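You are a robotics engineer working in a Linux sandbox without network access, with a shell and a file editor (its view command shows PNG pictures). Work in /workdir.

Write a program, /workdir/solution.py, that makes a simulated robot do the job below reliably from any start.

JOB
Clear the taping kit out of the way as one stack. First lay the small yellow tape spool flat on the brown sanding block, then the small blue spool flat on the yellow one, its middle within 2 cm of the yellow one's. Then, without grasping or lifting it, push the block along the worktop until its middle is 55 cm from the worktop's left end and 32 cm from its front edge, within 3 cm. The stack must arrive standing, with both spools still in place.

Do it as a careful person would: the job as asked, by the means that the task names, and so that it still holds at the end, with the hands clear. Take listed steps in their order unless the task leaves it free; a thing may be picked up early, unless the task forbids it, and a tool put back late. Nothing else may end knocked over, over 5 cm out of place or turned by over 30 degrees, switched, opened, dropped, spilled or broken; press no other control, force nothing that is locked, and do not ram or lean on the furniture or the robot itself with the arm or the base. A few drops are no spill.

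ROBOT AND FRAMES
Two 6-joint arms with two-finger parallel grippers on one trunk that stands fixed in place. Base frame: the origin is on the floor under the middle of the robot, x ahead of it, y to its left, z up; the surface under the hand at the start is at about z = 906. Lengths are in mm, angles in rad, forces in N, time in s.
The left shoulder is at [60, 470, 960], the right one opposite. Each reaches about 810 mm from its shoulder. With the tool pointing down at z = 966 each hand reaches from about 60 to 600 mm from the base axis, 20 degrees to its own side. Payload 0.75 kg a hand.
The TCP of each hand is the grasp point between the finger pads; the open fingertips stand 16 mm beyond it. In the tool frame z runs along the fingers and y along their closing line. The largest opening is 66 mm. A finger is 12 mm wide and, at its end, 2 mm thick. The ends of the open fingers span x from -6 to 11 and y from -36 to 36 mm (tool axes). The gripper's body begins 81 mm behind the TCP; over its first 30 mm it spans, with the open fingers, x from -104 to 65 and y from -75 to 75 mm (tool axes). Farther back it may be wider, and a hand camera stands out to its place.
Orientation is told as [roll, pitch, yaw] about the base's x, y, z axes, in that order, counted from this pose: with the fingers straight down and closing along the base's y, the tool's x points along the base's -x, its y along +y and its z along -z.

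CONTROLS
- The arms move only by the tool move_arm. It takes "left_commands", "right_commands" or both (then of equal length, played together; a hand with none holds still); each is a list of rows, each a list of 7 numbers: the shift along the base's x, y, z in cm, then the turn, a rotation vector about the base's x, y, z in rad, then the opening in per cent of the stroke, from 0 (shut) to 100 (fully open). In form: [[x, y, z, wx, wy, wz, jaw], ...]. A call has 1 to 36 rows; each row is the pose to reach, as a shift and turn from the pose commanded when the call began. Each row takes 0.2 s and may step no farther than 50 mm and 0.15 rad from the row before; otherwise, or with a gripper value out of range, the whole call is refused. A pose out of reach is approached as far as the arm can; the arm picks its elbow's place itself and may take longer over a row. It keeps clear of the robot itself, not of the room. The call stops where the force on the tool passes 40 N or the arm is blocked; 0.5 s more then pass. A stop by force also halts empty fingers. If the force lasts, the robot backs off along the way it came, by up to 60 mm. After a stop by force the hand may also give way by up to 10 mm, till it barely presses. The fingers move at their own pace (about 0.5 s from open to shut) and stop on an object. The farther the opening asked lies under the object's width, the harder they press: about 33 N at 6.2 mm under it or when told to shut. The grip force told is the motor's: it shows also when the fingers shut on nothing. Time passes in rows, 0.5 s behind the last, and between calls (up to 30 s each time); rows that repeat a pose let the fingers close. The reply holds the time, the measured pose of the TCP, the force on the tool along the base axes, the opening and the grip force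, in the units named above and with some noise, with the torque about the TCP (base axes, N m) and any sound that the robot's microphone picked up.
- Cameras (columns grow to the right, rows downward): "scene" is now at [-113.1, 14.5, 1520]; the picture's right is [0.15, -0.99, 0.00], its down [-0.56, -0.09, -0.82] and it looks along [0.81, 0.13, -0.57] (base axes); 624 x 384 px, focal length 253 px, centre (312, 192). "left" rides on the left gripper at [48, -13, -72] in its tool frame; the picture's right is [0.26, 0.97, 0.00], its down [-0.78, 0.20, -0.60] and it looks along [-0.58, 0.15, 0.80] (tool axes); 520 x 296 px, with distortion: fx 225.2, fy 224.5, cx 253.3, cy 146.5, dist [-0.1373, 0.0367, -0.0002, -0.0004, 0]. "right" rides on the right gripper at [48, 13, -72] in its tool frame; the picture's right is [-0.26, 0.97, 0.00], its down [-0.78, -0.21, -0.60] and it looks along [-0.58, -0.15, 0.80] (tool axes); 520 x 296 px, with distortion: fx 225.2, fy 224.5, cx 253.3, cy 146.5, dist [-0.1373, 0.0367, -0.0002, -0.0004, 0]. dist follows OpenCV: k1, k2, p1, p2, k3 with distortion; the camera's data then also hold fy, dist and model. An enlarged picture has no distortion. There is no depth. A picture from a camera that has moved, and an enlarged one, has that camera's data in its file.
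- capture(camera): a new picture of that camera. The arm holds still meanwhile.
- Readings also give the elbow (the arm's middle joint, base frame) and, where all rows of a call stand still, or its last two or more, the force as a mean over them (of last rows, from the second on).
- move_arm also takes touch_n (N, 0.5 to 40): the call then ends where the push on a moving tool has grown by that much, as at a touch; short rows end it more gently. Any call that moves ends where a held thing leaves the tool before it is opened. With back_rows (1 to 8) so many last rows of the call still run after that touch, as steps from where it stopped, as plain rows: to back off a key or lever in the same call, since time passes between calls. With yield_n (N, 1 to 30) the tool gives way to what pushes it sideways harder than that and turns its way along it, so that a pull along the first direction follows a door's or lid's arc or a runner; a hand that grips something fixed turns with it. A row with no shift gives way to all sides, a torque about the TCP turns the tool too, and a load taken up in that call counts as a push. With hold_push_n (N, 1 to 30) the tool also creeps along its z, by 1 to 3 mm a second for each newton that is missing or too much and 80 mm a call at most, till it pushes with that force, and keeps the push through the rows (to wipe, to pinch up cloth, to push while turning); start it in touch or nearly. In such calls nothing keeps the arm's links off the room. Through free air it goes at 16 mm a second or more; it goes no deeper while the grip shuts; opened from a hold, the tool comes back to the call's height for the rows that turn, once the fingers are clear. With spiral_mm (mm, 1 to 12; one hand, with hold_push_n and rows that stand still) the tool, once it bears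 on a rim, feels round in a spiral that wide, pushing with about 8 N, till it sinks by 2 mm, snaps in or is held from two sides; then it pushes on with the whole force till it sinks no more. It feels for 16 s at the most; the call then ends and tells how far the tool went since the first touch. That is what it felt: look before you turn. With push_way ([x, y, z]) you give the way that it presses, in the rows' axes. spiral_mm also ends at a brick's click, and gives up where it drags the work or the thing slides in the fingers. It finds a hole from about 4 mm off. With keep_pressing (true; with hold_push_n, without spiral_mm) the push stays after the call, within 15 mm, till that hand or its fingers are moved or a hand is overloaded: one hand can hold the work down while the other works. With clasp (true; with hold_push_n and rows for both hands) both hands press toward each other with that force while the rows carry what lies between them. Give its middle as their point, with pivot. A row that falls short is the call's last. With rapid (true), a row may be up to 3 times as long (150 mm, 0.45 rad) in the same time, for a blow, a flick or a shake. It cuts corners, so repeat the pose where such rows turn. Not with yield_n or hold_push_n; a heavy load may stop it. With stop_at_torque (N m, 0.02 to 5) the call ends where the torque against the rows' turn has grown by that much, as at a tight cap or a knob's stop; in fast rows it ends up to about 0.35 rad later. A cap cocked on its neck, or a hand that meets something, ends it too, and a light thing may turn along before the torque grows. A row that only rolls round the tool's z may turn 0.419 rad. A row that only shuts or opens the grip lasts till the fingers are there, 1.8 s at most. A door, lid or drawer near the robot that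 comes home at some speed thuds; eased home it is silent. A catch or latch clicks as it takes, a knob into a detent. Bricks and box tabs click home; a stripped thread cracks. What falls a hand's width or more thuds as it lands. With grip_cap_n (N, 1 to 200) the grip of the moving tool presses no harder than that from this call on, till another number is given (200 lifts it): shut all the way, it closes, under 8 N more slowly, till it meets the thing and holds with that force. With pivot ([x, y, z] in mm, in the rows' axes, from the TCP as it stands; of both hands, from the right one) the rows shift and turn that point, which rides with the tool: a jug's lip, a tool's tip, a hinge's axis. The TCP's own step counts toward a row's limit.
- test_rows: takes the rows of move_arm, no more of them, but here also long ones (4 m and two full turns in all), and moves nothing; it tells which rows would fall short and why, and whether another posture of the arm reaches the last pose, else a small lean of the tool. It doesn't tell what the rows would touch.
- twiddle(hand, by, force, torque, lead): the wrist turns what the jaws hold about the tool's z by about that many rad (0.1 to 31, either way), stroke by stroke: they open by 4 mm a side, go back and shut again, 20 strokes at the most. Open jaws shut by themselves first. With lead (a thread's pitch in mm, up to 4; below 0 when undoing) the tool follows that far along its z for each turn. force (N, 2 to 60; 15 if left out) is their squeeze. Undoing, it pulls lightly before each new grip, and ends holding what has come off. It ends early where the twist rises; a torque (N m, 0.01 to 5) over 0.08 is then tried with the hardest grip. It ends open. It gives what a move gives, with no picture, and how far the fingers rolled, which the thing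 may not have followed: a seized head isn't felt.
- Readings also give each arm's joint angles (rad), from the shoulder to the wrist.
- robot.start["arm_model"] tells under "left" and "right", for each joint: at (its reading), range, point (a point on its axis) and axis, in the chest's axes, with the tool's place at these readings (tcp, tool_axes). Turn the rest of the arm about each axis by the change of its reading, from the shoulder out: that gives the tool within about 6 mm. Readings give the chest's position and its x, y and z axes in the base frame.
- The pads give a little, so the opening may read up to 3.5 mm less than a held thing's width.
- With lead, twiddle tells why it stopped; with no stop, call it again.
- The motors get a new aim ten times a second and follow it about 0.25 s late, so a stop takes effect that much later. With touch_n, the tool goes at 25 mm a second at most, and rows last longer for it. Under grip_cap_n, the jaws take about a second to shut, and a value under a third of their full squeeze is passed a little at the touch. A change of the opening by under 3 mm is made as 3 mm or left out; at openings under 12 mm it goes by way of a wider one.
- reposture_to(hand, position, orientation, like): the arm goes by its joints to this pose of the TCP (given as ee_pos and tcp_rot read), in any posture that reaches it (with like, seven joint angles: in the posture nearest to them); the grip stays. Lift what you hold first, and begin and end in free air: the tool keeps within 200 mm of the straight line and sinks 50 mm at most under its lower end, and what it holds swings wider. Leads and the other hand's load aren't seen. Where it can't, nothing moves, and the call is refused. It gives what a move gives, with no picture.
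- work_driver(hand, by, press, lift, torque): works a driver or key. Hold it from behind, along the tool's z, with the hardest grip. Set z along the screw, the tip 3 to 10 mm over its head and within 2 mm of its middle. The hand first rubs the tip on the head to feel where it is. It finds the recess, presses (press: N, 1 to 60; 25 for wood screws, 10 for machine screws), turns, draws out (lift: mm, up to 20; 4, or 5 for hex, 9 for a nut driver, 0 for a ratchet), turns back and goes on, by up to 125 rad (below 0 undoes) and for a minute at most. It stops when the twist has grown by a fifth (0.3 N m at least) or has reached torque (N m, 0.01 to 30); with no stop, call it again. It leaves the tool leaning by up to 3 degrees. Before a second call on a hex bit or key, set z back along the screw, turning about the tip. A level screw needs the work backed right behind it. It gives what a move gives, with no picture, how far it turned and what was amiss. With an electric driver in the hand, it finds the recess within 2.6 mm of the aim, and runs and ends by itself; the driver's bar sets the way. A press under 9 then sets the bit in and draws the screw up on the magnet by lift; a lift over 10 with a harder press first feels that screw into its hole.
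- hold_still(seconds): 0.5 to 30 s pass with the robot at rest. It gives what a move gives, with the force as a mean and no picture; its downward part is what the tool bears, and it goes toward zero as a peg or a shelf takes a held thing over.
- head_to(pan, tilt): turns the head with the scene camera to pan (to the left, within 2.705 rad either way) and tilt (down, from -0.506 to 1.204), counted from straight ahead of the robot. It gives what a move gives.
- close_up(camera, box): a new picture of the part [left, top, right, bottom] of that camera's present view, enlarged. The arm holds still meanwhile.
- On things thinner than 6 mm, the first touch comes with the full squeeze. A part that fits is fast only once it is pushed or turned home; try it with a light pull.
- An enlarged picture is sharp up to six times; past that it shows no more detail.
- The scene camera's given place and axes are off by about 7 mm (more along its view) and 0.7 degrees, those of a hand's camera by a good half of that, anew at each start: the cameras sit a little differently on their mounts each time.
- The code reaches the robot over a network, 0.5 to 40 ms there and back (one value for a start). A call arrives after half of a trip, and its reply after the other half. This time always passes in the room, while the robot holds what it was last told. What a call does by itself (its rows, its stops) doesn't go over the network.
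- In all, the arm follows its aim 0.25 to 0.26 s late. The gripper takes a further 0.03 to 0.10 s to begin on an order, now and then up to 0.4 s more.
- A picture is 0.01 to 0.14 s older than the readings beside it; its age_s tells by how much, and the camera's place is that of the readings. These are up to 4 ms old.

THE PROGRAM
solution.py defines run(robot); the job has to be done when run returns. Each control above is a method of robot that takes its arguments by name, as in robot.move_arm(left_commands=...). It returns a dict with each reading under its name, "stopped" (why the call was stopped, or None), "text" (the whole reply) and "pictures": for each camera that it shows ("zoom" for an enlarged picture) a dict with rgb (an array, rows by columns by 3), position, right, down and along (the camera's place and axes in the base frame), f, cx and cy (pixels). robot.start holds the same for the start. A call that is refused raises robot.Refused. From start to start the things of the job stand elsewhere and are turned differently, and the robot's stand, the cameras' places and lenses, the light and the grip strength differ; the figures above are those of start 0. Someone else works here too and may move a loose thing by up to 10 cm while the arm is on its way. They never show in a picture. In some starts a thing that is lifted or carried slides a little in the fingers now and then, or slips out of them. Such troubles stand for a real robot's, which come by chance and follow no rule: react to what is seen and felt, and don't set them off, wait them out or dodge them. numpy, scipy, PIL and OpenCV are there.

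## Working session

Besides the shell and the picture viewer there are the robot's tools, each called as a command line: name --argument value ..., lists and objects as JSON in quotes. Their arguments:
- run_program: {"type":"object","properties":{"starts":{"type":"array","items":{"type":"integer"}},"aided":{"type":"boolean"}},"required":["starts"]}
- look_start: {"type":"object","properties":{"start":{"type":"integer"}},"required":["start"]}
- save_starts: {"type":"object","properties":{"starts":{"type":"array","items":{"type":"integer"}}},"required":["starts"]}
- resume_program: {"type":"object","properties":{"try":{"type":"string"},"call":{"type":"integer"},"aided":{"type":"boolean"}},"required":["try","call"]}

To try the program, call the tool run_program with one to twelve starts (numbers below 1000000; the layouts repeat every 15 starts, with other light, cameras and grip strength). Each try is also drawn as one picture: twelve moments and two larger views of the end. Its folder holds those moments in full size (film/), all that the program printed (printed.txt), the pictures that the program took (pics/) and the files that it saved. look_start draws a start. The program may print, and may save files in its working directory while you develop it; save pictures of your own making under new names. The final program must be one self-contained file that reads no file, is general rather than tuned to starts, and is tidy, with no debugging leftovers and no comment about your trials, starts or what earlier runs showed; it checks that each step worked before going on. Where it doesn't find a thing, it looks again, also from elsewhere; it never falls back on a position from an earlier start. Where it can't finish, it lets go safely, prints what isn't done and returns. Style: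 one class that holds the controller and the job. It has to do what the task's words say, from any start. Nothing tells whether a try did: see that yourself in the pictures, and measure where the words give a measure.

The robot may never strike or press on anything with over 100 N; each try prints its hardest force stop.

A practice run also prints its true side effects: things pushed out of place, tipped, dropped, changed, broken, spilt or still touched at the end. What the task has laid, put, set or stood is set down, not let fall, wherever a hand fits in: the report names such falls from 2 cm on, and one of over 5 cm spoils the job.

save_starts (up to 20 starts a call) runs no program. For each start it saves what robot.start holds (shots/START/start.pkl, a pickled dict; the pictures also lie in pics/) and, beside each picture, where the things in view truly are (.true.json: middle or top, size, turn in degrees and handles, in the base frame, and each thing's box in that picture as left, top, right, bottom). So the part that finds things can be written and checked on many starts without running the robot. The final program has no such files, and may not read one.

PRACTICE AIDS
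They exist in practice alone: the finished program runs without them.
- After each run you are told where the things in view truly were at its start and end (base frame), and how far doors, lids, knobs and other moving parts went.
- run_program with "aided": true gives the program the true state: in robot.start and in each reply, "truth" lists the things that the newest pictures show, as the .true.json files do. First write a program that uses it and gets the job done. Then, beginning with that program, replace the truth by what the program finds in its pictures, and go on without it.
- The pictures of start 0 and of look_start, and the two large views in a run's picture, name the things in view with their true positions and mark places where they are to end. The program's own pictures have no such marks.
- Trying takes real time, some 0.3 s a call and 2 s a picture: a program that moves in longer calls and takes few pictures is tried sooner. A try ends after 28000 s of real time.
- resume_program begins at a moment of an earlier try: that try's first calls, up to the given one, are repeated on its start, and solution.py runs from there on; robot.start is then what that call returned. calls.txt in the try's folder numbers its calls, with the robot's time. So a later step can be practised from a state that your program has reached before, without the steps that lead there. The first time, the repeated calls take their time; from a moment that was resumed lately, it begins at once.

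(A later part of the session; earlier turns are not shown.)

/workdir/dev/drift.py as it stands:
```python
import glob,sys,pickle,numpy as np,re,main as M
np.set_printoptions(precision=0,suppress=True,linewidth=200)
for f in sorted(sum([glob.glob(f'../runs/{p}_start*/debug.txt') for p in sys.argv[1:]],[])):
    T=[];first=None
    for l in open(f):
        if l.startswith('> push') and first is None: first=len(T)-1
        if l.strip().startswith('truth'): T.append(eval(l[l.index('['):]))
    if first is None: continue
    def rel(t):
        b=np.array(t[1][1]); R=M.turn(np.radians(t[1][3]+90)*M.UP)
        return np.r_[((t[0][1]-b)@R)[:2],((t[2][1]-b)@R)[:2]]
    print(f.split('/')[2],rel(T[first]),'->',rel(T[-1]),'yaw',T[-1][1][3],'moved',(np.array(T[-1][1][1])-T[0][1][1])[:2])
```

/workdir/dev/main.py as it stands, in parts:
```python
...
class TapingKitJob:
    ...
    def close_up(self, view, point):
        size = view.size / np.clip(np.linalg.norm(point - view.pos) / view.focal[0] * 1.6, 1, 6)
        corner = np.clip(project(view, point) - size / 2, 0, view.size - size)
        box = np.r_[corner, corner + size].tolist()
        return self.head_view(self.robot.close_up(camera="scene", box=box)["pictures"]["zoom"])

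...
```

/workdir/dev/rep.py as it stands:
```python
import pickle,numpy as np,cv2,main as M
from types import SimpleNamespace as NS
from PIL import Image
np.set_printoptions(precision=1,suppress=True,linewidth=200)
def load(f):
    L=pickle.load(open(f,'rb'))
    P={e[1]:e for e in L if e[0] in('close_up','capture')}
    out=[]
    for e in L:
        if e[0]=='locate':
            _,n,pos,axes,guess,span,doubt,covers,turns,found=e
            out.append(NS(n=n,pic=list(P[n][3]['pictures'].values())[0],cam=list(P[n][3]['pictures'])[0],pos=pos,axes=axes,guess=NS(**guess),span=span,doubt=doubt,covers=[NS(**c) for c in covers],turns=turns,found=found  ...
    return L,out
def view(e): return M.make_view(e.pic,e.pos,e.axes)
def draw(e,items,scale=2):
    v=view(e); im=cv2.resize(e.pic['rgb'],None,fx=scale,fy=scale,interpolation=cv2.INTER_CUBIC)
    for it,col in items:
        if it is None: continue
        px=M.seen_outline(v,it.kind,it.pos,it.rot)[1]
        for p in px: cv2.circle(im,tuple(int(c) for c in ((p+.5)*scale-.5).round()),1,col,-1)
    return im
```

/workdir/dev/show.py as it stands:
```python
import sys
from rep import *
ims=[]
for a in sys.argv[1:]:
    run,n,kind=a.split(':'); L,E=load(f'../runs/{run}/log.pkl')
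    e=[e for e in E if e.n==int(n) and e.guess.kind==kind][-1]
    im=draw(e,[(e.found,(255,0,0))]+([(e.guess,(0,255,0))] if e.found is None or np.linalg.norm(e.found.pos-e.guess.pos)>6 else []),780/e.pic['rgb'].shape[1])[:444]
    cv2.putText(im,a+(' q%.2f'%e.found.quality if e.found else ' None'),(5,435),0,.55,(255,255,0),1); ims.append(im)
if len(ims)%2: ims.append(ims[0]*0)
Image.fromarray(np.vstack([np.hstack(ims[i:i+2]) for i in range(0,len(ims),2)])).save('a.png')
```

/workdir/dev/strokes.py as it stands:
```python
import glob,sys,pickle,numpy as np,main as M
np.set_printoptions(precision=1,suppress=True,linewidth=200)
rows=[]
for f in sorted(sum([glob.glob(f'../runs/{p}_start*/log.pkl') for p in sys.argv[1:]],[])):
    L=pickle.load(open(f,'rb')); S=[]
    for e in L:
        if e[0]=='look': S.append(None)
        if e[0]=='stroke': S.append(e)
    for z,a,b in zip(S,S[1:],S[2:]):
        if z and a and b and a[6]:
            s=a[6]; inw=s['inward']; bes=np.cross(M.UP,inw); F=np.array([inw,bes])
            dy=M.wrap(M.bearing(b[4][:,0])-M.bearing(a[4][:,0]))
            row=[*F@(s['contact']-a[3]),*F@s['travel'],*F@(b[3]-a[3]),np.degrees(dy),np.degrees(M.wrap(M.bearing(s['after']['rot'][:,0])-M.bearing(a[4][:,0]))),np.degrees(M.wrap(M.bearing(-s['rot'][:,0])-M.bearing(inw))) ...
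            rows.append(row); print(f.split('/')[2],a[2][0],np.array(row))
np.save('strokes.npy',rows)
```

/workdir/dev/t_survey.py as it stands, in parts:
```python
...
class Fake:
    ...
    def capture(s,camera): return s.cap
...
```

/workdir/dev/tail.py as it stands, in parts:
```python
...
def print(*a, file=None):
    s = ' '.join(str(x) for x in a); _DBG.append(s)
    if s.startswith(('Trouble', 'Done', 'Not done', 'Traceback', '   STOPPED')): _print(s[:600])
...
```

```bash
cd /workdir/dev; python strokes.py 016; python drift.py 016; grep -n -B14 -A6 "STOPPED" ../runs/016_start44/debug.txt | cut -c1-170; grep -E "^>|truth|Trouble|None|things|stroke" ../runs/016_start49/debug.txt | sed -E "s/\('thread', |\('sandin', |, ''|\.0//g" | cut -c1-150
```

```text
016_start42 l [-55.    9.3  22.1   2.9  20.5  -2.1  -1.9  -3.8 -63. ]
016_start42 l [-31.  -11.   39.7  -1.5  37.2   4.2  19.3   7.9 -14.9]
016_start42 l [-31.    7.5  10.3   0.6  11.3  -1.   -4.9  -1.4 -14.9]
016_start42 l [-31.    3.6  33.8   0.6  33.2  -2.8 -10.6  -2.3 -14.9]
016_start43 l [-55.    9.3  22.1   2.9  21.1  -0.5  -1.8  -3.8 -63. ]
016_start43 l [-55.    7.6  21.9   2.4  24.   -0.1  -2.   -3.1 -40.1]
016_start43 l [-55.    5.7  21.7   1.8  24.   -0.4  -0.5  -2.3 -40.1]
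016_start43 l [-31.   -5.7  38.5  -0.8  38.9   4.2  13.9   4.1 -14.9]
016_start43 l [-31.    7.8  38.9   1.1  39.8  -5.4 -19.5  -5.6 -14.9]
016_start43 l [-31.  -10.2  20.7  -1.4  18.3  -1.2  10.    3.8 -14.9]
016_start43 l [-31.   -7.3  31.5  -1.1  31.5   3.3  14.7   4.3 -14.9]
016_start44 l [-55.    9.2  22.1   2.9  19.1  -7.1  -7.   -3.8 -40.1]
016_start44 l [-55.    2.5  21.5   0.8  21.6  -0.8  -1.9  -1.  -14.9]
016_start44 l [-31.   -9.5  39.3  -1.4  37.5   5.7  21.3   6.9 -14.9]
016_start44 l [-31.    6.1  10.    0.5  12.8  -1.   -3.5  -1.1 -14.9]
016_start44 l [-31.    9.2  33.8   1.4  31.5  -3.7 -16.6  -5.7 -14.9]
016_start45 l [-55.    9.3  22.1   2.9  24.   -1.1  -4.6  -3.8 -40.1]
016_start45 l [-55.    4.9  21.6   1.5  21.1  -0.3  -1.   -2.  -40.1]
016_start45 l [-55.    3.9  21.5   1.2  26.6  -1.4  -1.6  -1.6 -14.9]
016_start45 l [-31.  -14.6  41.   -1.9  33.2   6.7  20.5  10.5 -14.9]
016_start45 l [-31.    4.9  38.3   0.7  36.1   2.5  -7.2  -3.5 -14.9]
016_start45 l [-31.   16.7  11.3   1.4   9.5  -1.5  -4.5  -3.3 -14.9]
016_start45 l [-31.    2.8  34.9   0.4  34.7  -3.8 -12.5  -1.8 -14.9]
016_start46 r [-55.   -9.2  22.1  -2.9  20.7   1.3   3.8   3.7  63. ]
016_start46 r [-55.   -5.5  21.7  -1.7  22.8  -0.3   3.1   2.2  40.1]
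016_start46 r [-55.   -2.5  21.5  -0.8  21.3  -1.4  -0.4   1.   40.1]
016_start46 r [-31.   12.   40.1   1.7  34.1  -3.8 -18.4  -8.7  14.9]
016_start46 r [-31.   -2.6  38.1  -0.4  38.9  -1.9   2.8   1.9  14.9]
016_start46 r [-31.   -7.5  28.5  -1.2  26.9   4.7  14.    4.   14.9]
016_start46 r [-31.    7.2  33.3   1.1  29.4  -3.5 -16.3  -4.4  14.9]
016_start47 l [-55.   -9.5  22.2  -2.9  25.5   0.1   2.6   3.8  14.9]
016_start47 l [-55.   -6.9  21.8  -2.2  24.9   0.8   2.3   2.8  14.9]
016_start47 l [-31.    5.8  38.5   0.9  39.3  -0.6  -3.5  -4.2 -14.9]
016_start47 l [-31.   10.7  25.    1.6  26.9  -0.8  -4.8  -4.8 -14.9]
016_start47 l [-31.    2.4  33.5   0.4  35.1   0.3  -1.5  -1.5 -14.9]
016_start48 l [-55.    9.4  22.1   2.9  22.   -2.5  -5.3  -3.8 -85.9]
016_start48 l [-55.    4.2  21.6   1.3  20.4   0.   -1.7  -1.7 -63. ]
016_start48 l [-31.   -9.9  39.4  -1.4  35.8   4.6  18.8   7.1 -14.9]
016_start48 l [-31.    5.9  38.5   0.9  39.2  -5.6 -17.5  -4.3 -14.9]
016_start48 l [-31.  -14.9   6.3  -0.8   6.3   0.2   3.9   1.7 -14.9]
016_start48 l [-31.   -6.4  33.6  -1.   31.9   2.5  15.9   4.  -14.9]
016_start49 l [-55.    9.2  22.1   2.9  21.2  -1.5  -3.7  -3.7 -63. ]
016_start49 l [-55.    5.6  21.7   1.8  23.2  -1.6  -2.5  -2.3 -63. ]
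016_start49 l [-31.   -2.3  38.1  -0.3  39.4   5.2  10.7   1.6 -14.9]
016_start49 l [-31.   14.5   6.3   0.8   6.   -2.1  -3.7  -1.6 -14.9]
016_start49 l [-31.    5.8  33.5   0.9  35.4   0.7  -4.2  -3.6 -14.9]
016_start50 l [-55.   -9.3  22.1  -2.9  22.6   1.6   2.5   3.8  14.9]
016_start50 l [-55.   -7.   21.8  -2.2  23.2   0.4   1.7   2.8  14.9]
016_start50 l [-31.   13.2  40.5   1.8  38.8  -4.3  -9.   -9.5 -14.9]
016_start50 l [-31.    4.6  38.3   0.7  38.   -1.9  -4.8  -3.3 -14.9]
016_start50 l [-31.    0.   16.2   0.   16.7  -0.6  -1.5  -0.  -14.9]
016_start50 l [-31.   -1.2  30.8  -0.2  31.3  -0.6  -1.2   0.7 -14.9]
016_start51 l [-55.   -9.3  22.1  -2.9  23.1   1.4   2.7   3.8  14.9]
016_start51 l [-31.    0.9  38.    0.1  41.5  -3.2  -3.   -0.6 -14.9]
016_start51 l [-31.  -10.   17.   -1.2  18.2   0.2   4.    3.1 -14.9]
016_start51 l [-31.    3.   30.    0.5  34.9  -2.1  -3.   -1.7 -14.9]
016_start42 [0. 1. 2. 0.] -> [-1. -1.  1. -2.] yaw -89.0 moved [88. 34.]
016_start43 [ 0.  0.  3. -2.] -> [-1. -2.  2. -6.] yaw -75.0 moved [137.  67.]
016_start44 [1. 4. 2. 5.] -> [-0.  3.  0.  4.] yaw -98.0 moved [85. 45.]
016_start45 [-1.  2. -1. -1.] -> [-2.  2. -2. -1.] yaw -99.0 moved [119.  82.]
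016_start46 [1. 1. 2. 2.] -> [-0.  2.  0.  4.] yaw -102.0 moved [137. -75.]
016_start47 [ 0.  0.  2. -1.] -> [ 1. -1.  2. -4.] yaw -95.0 moved [101. -49.]
016_start48 [1. 0. 4. 0.] -> [-0. -1.  3. -2.] yaw -76.0 moved [119.  45.]
016_start49 [-2.  1. -1.  2.] -> [-2.  9. -2. 11.] yaw -93.0 moved [85. 46.]
016_start50 [-2. -1. -2. -1.] -> [-1. -4.  0. -7.] yaw -102.0 moved [133. -58.]
016_start51 [-1.  2.  1.  2.] -> [-1.  3.  1.  4.] yaw -90.0 moved [ 98. -22.]
119-> look call 84 t 110.0
120-   locate blue pic86 span 36: [413.2 155.2 963.4] d [-31.4  -6.8  32.4] tilt [0.6 0.1] yaw 20.2 q 0.99
121-   locate tape pic87 span 17: [409.2 153.5 950.7] d [-2.3 -1.4  0.2] tilt [ 0. -0.] yaw -0.0 q 1.00
122-   locate block pic88 span 22: [408.4 150.  935. ] d [9.8 1.  4. ] tilt [0.  0.1] yaw 89.9 q 1.00
123-   things {'blue': [411.6, 154.8, 965.0], 'yellow': [409.4, 153.5, 950.5], 'block': [407.4, 149.8, 936.0]} to go [87.9 46.6]
124-> push call 88 t 110.0
125-   stroke left way [54. 47.] in 90 tool 50 offset 9.2 travel [-3. 22.]
126-     glide 89 left to [ 365.5   52.2 1000.6] len 454 err [ 0.5  1.  -5.4] rot 1.1 F 15 open 66.0
127-   locate block pic90 span 40: [399.2 162.3 937.7] d [ 3.  14.6  2.3] tilt [-4.7 -4.5] yaw 91.5 q 0.90
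128-   stroke left way [54. 47.] in 90 tool 50 offset 9.2 travel [-3. 22.]
129-     glide 92 left to [384.4  69.1 933. ] len 70 err [1.  0.6 1.4] rot 0.5 F 26 open 0.0
130-     glide 93 left to [392.9  79.1 911.7] len 26 err [-2.7 -3.4  9.5] rot 1.4 F 23 open 0.0
131-     glide 94 left to [392.9  79.1 911.7] len 10 err [-2.5 -3.5  9.8] rot 1.3 F 21 open 0.0
132-     glide 95 left to [392.9  79.1 911.7] len 11 err [-2.4 -3.6  9.9] rot 0.8 F 35 open 0.0
133:   STOPPED 96 stopped in row 4 (left hand): the force on the tool passed its limit at 44 N (the readings are from after the stop); the commanded pose is now the measu
134-     glide 96 left to [392.9  79.1 911.7] len 11 err [-2.5 -3.6  9.6] rot 0.8 F 10 open 0.0
135-Trouble: the left arm stopped: stopped in row 4 (left hand): the force on the tool passed its limit at 44 N (the readings are from after the stop); the commanded pose
136-     glide 97 left to [369.3  51.7 991.8] len 77 err [ 1.1 -1.6 -0. ] rot 0.8 F 4 open 0.0
137-     glide 98 left to [ 230.  470. 1120.] len 461 err [-2.7  0.5 -0.7] rot 0.8 F 10 open 66.0
138-> look call 98 t 135.4
139-   locate blue pic100 span 36: [413.  155.1 963.6] d [-31.6  -6.9  32.6] tilt [0.6 0. ] yaw 20.2 q 0.99
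      truth 1 [[466, 16, 913], 0), [500, 150, 921], 0, -90), [477, 332, 913], 0)]
> survey call 2 t 6.3
Trouble INJECTED goal [-65.  37.   0.]
> look call 8 t 8.9
   things {'blue': [479.7, 334.7, 920.5], 'yellow': [467.4, 16.8, 920.5], 'block': [501, 151.3, 936]} to go [83.6 43.1]
> take call 12 t 8.9 left yellow yaw -48 pitch 0.42
      truth 24 [[467, 17, 914], 0), [500, 150, 921], 0, -90), [477, 332, 913], 0)]
      truth 25 [[462, 20, 927], 1), [500, 150, 921], 0, -90), [477, 332, 913], 0)]
> lay_on call 26 t 27.5 left block yaw -36 pitch 0.42
      truth 27 [[466, 26, 957], 1), [500, 150, 921], 0, -90), [477, 332, 913], 0)]
      truth 29 [[497, 148, 959], 0), [500, 150, 921], 0, -90), [477, 332, 913], 0)]
      truth 31 [[498, 151, 945], 0), [500, 150, 921], 0, -90), [477, 332, 913], 0)]
> let_go call 32 t 34.1 left
      truth 33 [[498, 151, 943], 0), [500, 150, 921], 0, -90), [477, 332, 913], 0)]
> look call 36 t 43.6
   things {'blue': [479.7, 334.7, 920.5], 'yellow': [500.6, 152.9, 950.5], 'block': [500.9, 151.3, 936]} to go [83.7 43.1]
> take call 40 t 43.6 left blue yaw -18 pitch 0.30
      truth 50 [[498, 151, 943], 0), [500, 150, 921], 0, -90), [477, 331, 933], 0)]
> lay_on call 51 t 56.1 left yellow yaw -36 pitch 0.30
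      truth 52 [[498, 151, 943], 0), [500, 150, 921], 0, -90), [484, 274, 934], 0)]
      truth 53 [[498, 151, 943], 0), [500, 150, 921], 0, -90), [483, 270, 970], 0)]
      truth 55 [[498, 151, 943], 0), [500, 150, 921], 0, -90), [500, 153, 971], 0)]
      truth 57 [[498, 151, 943], 0), [500, 150, 921], 0, -90), [499, 152, 959], 1)]
> let_go call 58 t 64.1 left
      truth 59 [[498, 151, 943], 0), [500, 150, 921], 0, -90), [499, 152, 958], 0)]
> look call 62 t 73.5
   things {'blue': [502.5, 153.3, 965], 'yellow': [500.4, 152.8, 950.5], 'block': [501, 151.4, 936]} to go [83.6 43.1]
> push call 66 t 73.5
   stroke left way [50. 43.] in 90 tool 27 offset 9.2 travel [-3. 22.]
   stroke left way [50. 43.] in 90 tool 27 offset 9.2 travel [-3. 22.]
      truth 73 [[499, 179, 943], 0), [501, 173, 921], 0, -93), [500, 144, 954], 25)]
   stroke left way [48. 22.] in 86 tool 23 offset 5.6 travel [-0. 22.]
      truth 80 [[503, 204, 943], 0), [504, 195, 921], 0, -95), [504, 168, 954], 25)]
      truth 81 [[503, 204, 943], 0), [504, 196, 921], 0, -95), [503, 169, 954], 25)]
   stroke left way [45. -1.] in -7 tool -21 offset -5.1 travel [38. -5.]
> look call 84 t 112.3
   locate tape pic87 span 17: None
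   things {'blue': [505.8, 167, 960.5], 'yellow': [505.1, 206, 950.5], 'block': [505, 197.3, 936]} to go [79.6 -2.8]
> shift_spool call 89 t 112.3 blue yellow
> take call 89 t 112.3 left blue yaw -86 pitch 0.42
   locate blue pic103 span 6: None
Trouble: the hand does not see the blue spool where it was.
> look call 105 t 140.6
   locate tape pic108 span 17: None
   things {'blue': [505.9, 167, 960.4], 'yellow': [505.1, 206, 950.5], 'block': [505, 197.3, 936]} to go [79.6 -2.8]
> shift_spool call 110 t 140.6 blue yellow
> take call 110 t 140.6 left blue yaw -86 pitch 0.42
      truth 124 [[503, 204, 943], 0), [504, 196, 921], 0, -95), [503, 168, 954], 25)]
      truth 125 [[503, 204, 943], 0), [504, 195, 921], 0, -95), [503, 168, 970], 25)]
> lay_down call 126 t 163 left worktop yaw -47 pitch 0.42
      truth 127 [[503, 204, 943], 0), [504, 195, 921], 0, -95), [504, 169, 982], 25)]
      truth 129 [[503, 204, 943], 0), [504, 195, 921], 0, -95), [418, 93, 977], 29)]
   locate blue pic130 span 8: None
   locate blue pic130 span 18: None
      truth 131 [[503, 204, 943], 0), [504, 195, 921], 0, -95), [419, 91, 923], 16)]
      truth 132 [[503, 204, 943], 0), [504, 195, 921], 0, -95), [422, 93, 915], 2)]
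> let_go call 132 t 171.7 left
      truth 133 [[503, 204, 943], 0), [504, 195, 921], 0, -95), [423, 92, 913], 0)]
> look call 136 t 181.4
   things {'blue': [424.1, 93.6, 920.5], 'yellow': [505, 206.1, 950.5], 'block': [505, 197.2, 936]} to go [79.6 -2.7]
> take call 140 t 181.4 left blue yaw -46 pitch 0.15
      truth 149 [[503, 204, 943], 0), [504, 195, 921], 0, -95), [422, 92, 913], 0)]
      truth 150 [[503, 204, 943], 0), [504, 195, 921], 0, -95), [422, 92, 933], 0)]
> lay_on call 151 t 195.2 left yellow yaw -31 pitch 0.15
      truth 152 [[503, 204, 943], 0), [504, 195, 921], 0, -95), [423, 91, 969], 0)]
      truth 154 [[503, 204, 943], 0), [504, 195, 921], 0, -95), [502, 200, 974], 1)]
      truth 156 [[503, 204, 943], 0), [504, 195, 921], 0, -95), [503, 205, 966], 0)]
      truth 158 [[503, 204, 943], 0), [504, 195, 921], 0, -95), [504, 206, 958], 0)]
> let_go call 159 t 202.8 left
> look call 163 t 211.8
   things {'blue': [506.9, 207.9, 965], 'yellow': [504.8, 205.9, 950.5], 'block': [505, 197.1, 936]} to go [79.6 -2.6]
> push call 167 t 211.8
   stroke left way [46. -3.] in -6 tool -20 offset -2.3 travel [38. -4.]
   stroke left way [46. -3.] in -6 tool -20 offset -2.3 travel [38. -4.]
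      truth 173 [[540, 203, 943], 0), [543, 195, 921], 0, -85), [541, 205, 958], 0)]
   stroke left way [ 6. -4.] in 5 tool -10 offset 14.5 travel [6. 1.]
      truth 181 [[547, 204, 943], 0), [550, 196, 921], 0, -88), [548, 206, 958], 0)]
   stroke left way [-0. -2.] None
> look call 185 t 248.2
   things {'blue': [551.9, 207.6, 965], 'yellow': [550, 205.6, 950.5], 'block': [551.5, 197.1, 936]} to go [33.1 -2.7]
> push call 189 t 248.2
   stroke left way [33. -3.] in 1 tool -14 offset 5.8 travel [33.  2.]
   stroke left way [33. -3.] in 1 tool -14 offset 5.8 travel [33.  2.]
      truth 195 [[583, 205, 943], 0), [585, 196, 921], 0, -93), [584, 207, 958], 0)]
   stroke left way [-2. -4.] None
> look call 199 t 272
   things {'blue': [588.1, 208.8, 965], 'yellow': [586.1, 206.7, 950.5], 'block': [586.9, 198, 936]} to go [-2.3 -3.5]
```

```bash
cd /workdir/dev; sed -n '/^> push call 66/,/^> look/p' ../runs/016_start49/debug.txt | head -14 | cut -c1-170; python show.py 016_start44:90:block 016_start49:68:block 016_start49:76:block 016_start49:130:blue; python - <<'EOF'
import pickle,numpy as np
L=pickle.load(open('/workdir/runs/016_start49/log.pkl','rb'))
for e in L:
    if e[0]=='move_arm' and e[1] in(72,73): print(e[1],np.array(e[2]['left_commands']).round(3).tolist(),e[3]['text'][-600:])
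EOF
```

```text
> push call 66 t 73.5
   stroke left way [50. 43.] in 90 tool 27 offset 9.2 travel [-3. 22.]
     glide 67 left to [ 453.3   59.6 1004.6] len 482 err [ 0.6  0.5 -3.3] rot 0.8 F 35 open 65.9
   locate block pic68 span 40: [499.8 135.4 937.4] d [ 1.4 -8.1 -2.1] tilt [-1.5  3.5] yaw 88.4 q 0.90
   stroke left way [50. 43.] in 90 tool 27 offset 9.2 travel [-3. 22.]
     glide 70 left to [476.4  54.8 945.1] len 61 err [-1.3 -0.2 -2.7] rot 0.3 F 18 open 0.0
     glide 71 left to [489.9  61.6 925.2] len 24 err [0.7 1.8 1.7] rot 0.2 F 7 open 0.0
     glide 72 left to [489.9  61.6 925.2] len 3 err [-0.1  0.1  0.2] rot 0.2 F 26 open 0.0
      truth 73 [('thread', [499.0, 179.0, 943.0], 0, ''), ('sandin', [501.0, 173.0, 921.0], 0, -93.0), ('thread', [500.0, 144.0, 954.0], 25, '')]
     glide 73 left to [487.3  97.7 925.2] len 36 err [ 0.1 -1.   0.8] rot 0.4 F 28 open 0.0
     glide 74 left to [471.   77.6 949.1] len 34 err [ 0.1  0.8 -0.2] rot 0.3 F 26 open 0.0
     glide 75 left to [ 444.    76.  1000.9] len 59 err [ 1.1 -1.7 -0.6] rot 0.5 F 10 open 65.9
   locate block pic76 span 24: [498.2 161.1 941. ] d [ 0.9 -0.4 -0. ] tilt [-0.   0.1] yaw 85.9 q 0.77
   stroke left way [48. 22.] in 86 tool 23 offset 5.6 travel [-0. 22.]
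72 [[-0.084, -0.206, 0.034, -0.002, -0.003, -0.003, 0.0], [-0.185, -0.456, 0.078, -0.005, -0.007, -0.006, 0.0], [-0.226, -0.561, 0.1, -0.006, -0.008, -0.007, 0.0]] rce: 6.6
left_joint angles: [0.981, 0.801, 0.0, 0.895, -0.703, 1.358, 1.562]
left_elbow: [202.9, 256.1, 1126.0]
right_ee_pos: [228.8, -470.9, 1130.8]
right_tcp_rot: [-0.004, -0.007, -0.002]
right_wrist_force: [0.9, -0.6, 0.0]
right_moment: [0.01, -0.01, 0.02]
right_opening: 65.9
right_gripper_force: 0.0
right_joint angles: [0.0, -0.595, 0.0, 1.866, -0.003, 1.866, 0.0]
right_elbow: [-59.0, -470.0, 1241.9]
left joints allow a turn about the tool's z of: [4.538, -1.396]
chest position: [0.1, -0.2, 959.9]
chest axes: [[1.0, 0.0, 0.0], [0.0, 1.0, 0.0], [0.0, 0.0, 1.0]]
head pan, tilt: [0.41, 0.798]
73 [[0.048, 0.434, 2.189, -0.029, -0.019, 0.003, 0.0], [0.129, 0.987, 2.155, -0.028, -0.018, 0.005, 0.0], [0.095, 1.42, 2.121, -0.028, -0.018, 0.005, 0.0], [0.062, 1.853, 2.088, -0.028, -0.018, 0.005, 0.0], [0.028, 2.286, 2.055, -0.028, -0.017, 0.005, 0.0], [-0.005, 2.719, 2.023, -0.027, -0.017, 0.004, 0.0], [-0.039, 3.152, 1.99, -0.027, -0.016, 0.004, 0.0], [-0.072, 3.585, 1.959, -0.027, -0.016, 0.004, 0.0], [-0.092, 3.845, 1.94, -0.027, -0.015, 0.004, 0.0], [-0.101, 3.953, 1.932, -0.027, -0.015, 0.004, 0.0]] _force: 5.7
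left_joint angles: [0.948, 0.665, 0.0, 1.147, -0.723, 1.246, 1.614]
left_elbow: [195.0, 281.8, 1160.0]
right_ee_pos: [228.8, -470.9, 1130.8]
right_tcp_rot: [-0.004, -0.007, -0.002]
right_wrist_force: [1.2, 0.1, 0.2]
right_moment: [0.02, 0.0, 0.02]
right_opening: 65.9
right_gripper_force: 0.0
right_joint angles: [0.0, -0.595, 0.0, 1.866, -0.003, 1.866, 0.0]
right_elbow: [-59.0, -470.0, 1241.9]
left joints allow a turn about the tool's z of: [4.538, -1.396]
chest position: [0.1, -0.2, 959.9]
chest axes: [[1.0, 0.0, 0.0], [0.0, 1.0, 0.0], [0.0, 0.0, 1.0]]
head pan, tilt: [0.41, 0.798]
```

View /workdir/dev/a.png

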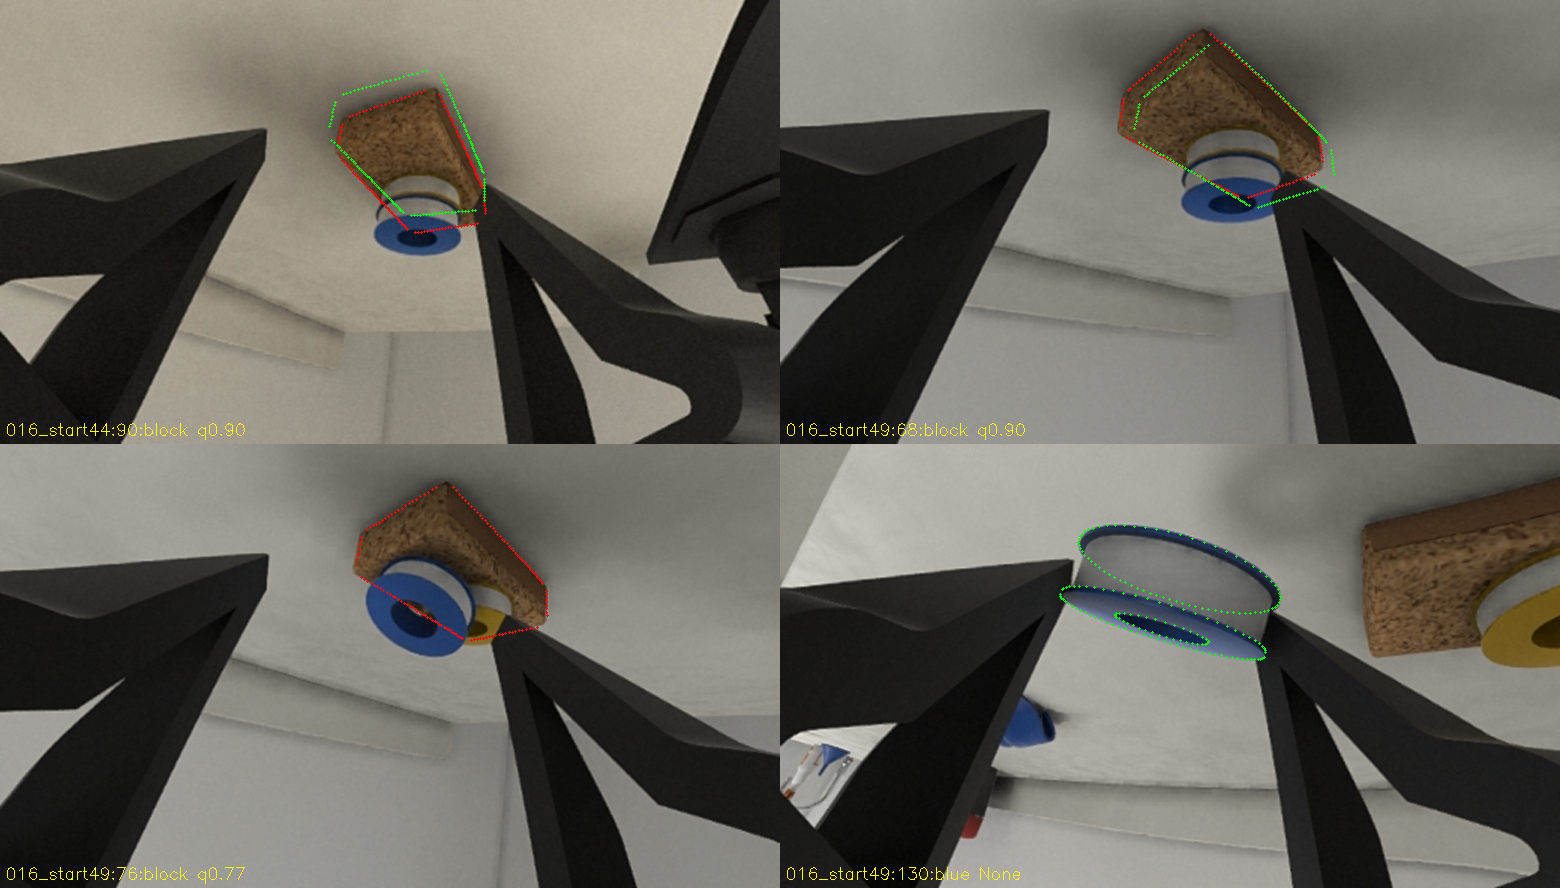

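```bash
cd /workdir; cat > solution.py <<'EOF'
import numpy as np
ROWS=np.array([[0.048, 0.434, 2.189, -0.029, -0.019, 0.003, 0.0], [0.129, 0.987, 2.155, -0.028, -0.018, 0.005, 0.0], [0.095, 1.42, 2.121, -0.028, -0.018, 0.005, 0.0], [0.062, 1.853, 2.088, -0.028, -0.018, 0.005, 0.0], [0.028, 2.286, 2.055, -0.028, -0.017, 0.005, 0.0], [-0.005, 2.719, 2.023, -0.027, -0.017, 0.004, 0.0], [-0.039, 3.152, 1.99, -0.027, -0.016, 0.004, 0.0], [-0.072, 3.585, 1.959, -0.027, -0.016, 0.004, 0.0], [-0.092, 3.845, 1.94, -0.027, -0.015, 0.004, 0.0], [-0.101, 3.953, 1.932, -0.027, -0.015, 0.004, 0.0]])
def run(robot):
    def show(r):
        print([(x['centre'],x.get('yaw'),x.get('tilt')) for x in r['truth'] if 'spool' in x['name'] or 'block' in x['name']])
    show(robot.capture(camera='left'))
    base=np.zeros(7)
    for k in range(0,10,2):
        r=robot.move_arm(left_commands=(ROWS[k:k+2]-base).tolist()); base=ROWS[k+1]
        print(r['left_ee_pos'],r['left_wrist_force'])
        show(robot.capture(camera='left'))
        robot.close_up(camera='scene',box=[260,110,416,206])
EOF
```

```text
(no output)
```

resume_program --try "016_start49" --call 72 --aided true

```text
start 49: the program ran to its end; ended at 93 s after 16 calls; force stops 0; side effects: sanding block is still touched; picture: runs/017_start49/film.png
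truly, at the start (base frame, mm): thread seal tape spool middle [466.0, 16.0, 913.0], turned -140.0 degrees; sanding block middle [500.0, 150.0, 921.0], turned -90.0 degrees; thread seal tape spool middle [477.0, 332.0, 913.0], turned -114.0 degrees; tool box left catch middle [642.0, -788.0, 1028.0], turned to 0.0 degrees (shut 0.0, open 100.0); microfibre cloth middle [538.0, -261.0, 922.0], its own corners [[582.0, -189.0, 909.0], [620.0, -284.0, 913.0], [556.0, -381.0, 922.0], [528.0, -215.0, 931.0]], 43% lying open
truly, at the end (base frame, mm): sanding block middle [501.0, 173.0, 921.0], turned -93.0 degrees; thread seal tape spool middle [500.0, 174.0, 958.0], turned -136.0 degrees; far left unit top drawer middle [566.0, 391.0, 759.0], slid to 0.0 (shut 0.0, open 420.0); microfibre cloth middle [538.0, -261.0, 922.0], its own corners [[582.0, -189.0, 909.0], [620.0, -284.0, 913.0], [556.0, -381.0, 922.0], [528.0, -215.0, 931.0]], 43% lying open; inner left unit top drawer middle [557.0, -285.0, 759.0], slid to 0.0 (shut 0.0, open 420.0)
truly, parts that move: tool box left catch turns from 0 (shut) to 100 (open) degrees: 0 at the start, 0 to 0 on the way, 0 at the end; far left unit top drawer slides from 0 (shut) to 420 (open) mm: 0 at the start, 0 to 0 on the way, 0 at the end; inner left unit top drawer slides from 0 (shut) to 420 (open) mm: 0 at the start, 0 to 0 on the way, 0 at the end; far left unit second drawer slides from 0 (shut) to 420 (open) mm: 0 at the start, 0 to 0 on the way, 0 at the end
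[([498.0, 151.0, 943.0], -128.0, 0), ([500.0, 150.0, 921.0], -90.0, 0), ([499.0, 152.0, 958.0], -133.0, 0)]
[485.9, 65.2, 935.6] [17.0, -26.5, 0.2]
[([498.0, 151.0, 943.0], -128.0, 0), ([500.0, 150.0, 921.0], -90.0, 0), ([499.0, 152.0, 958.0], -133.0, 0)]
[485.1, 73.8, 935.8] [15.4, -24.9, 0.1]
[([498.0, 153.0, 943.0], -128.0, 0), ([500.0, 152.0, 921.0], -90.0, 0), ([499.0, 153.0, 958.0], -133.0, 0)]
[484.5, 82.6, 935.7] [15.3, -23.9, 0.2]
[([499.0, 162.0, 943.0], -129.0, 0), ([500.0, 161.0, 921.0], -91.0, 0), ([500.0, 162.0, 958.0], -134.0, 0)]
[483.7, 91.8, 935.2] [15.9, -21.7, -1.2]
[([499.0, 171.0, 943.0], -131.0, 0), ([501.0, 170.0, 921.0], -93.0, 0), ([500.0, 171.0, 958.0], -135.0, 0)]
[483.6, 94.6, 935.2] [14.1, -22.4, -0.2]
[([499.0, 174.0, 943.0], -131.0, 0), ([501.0, 173.0, 921.0], -93.0, 0), ([500.0, 174.0, 958.0], -136.0, 0)]
```

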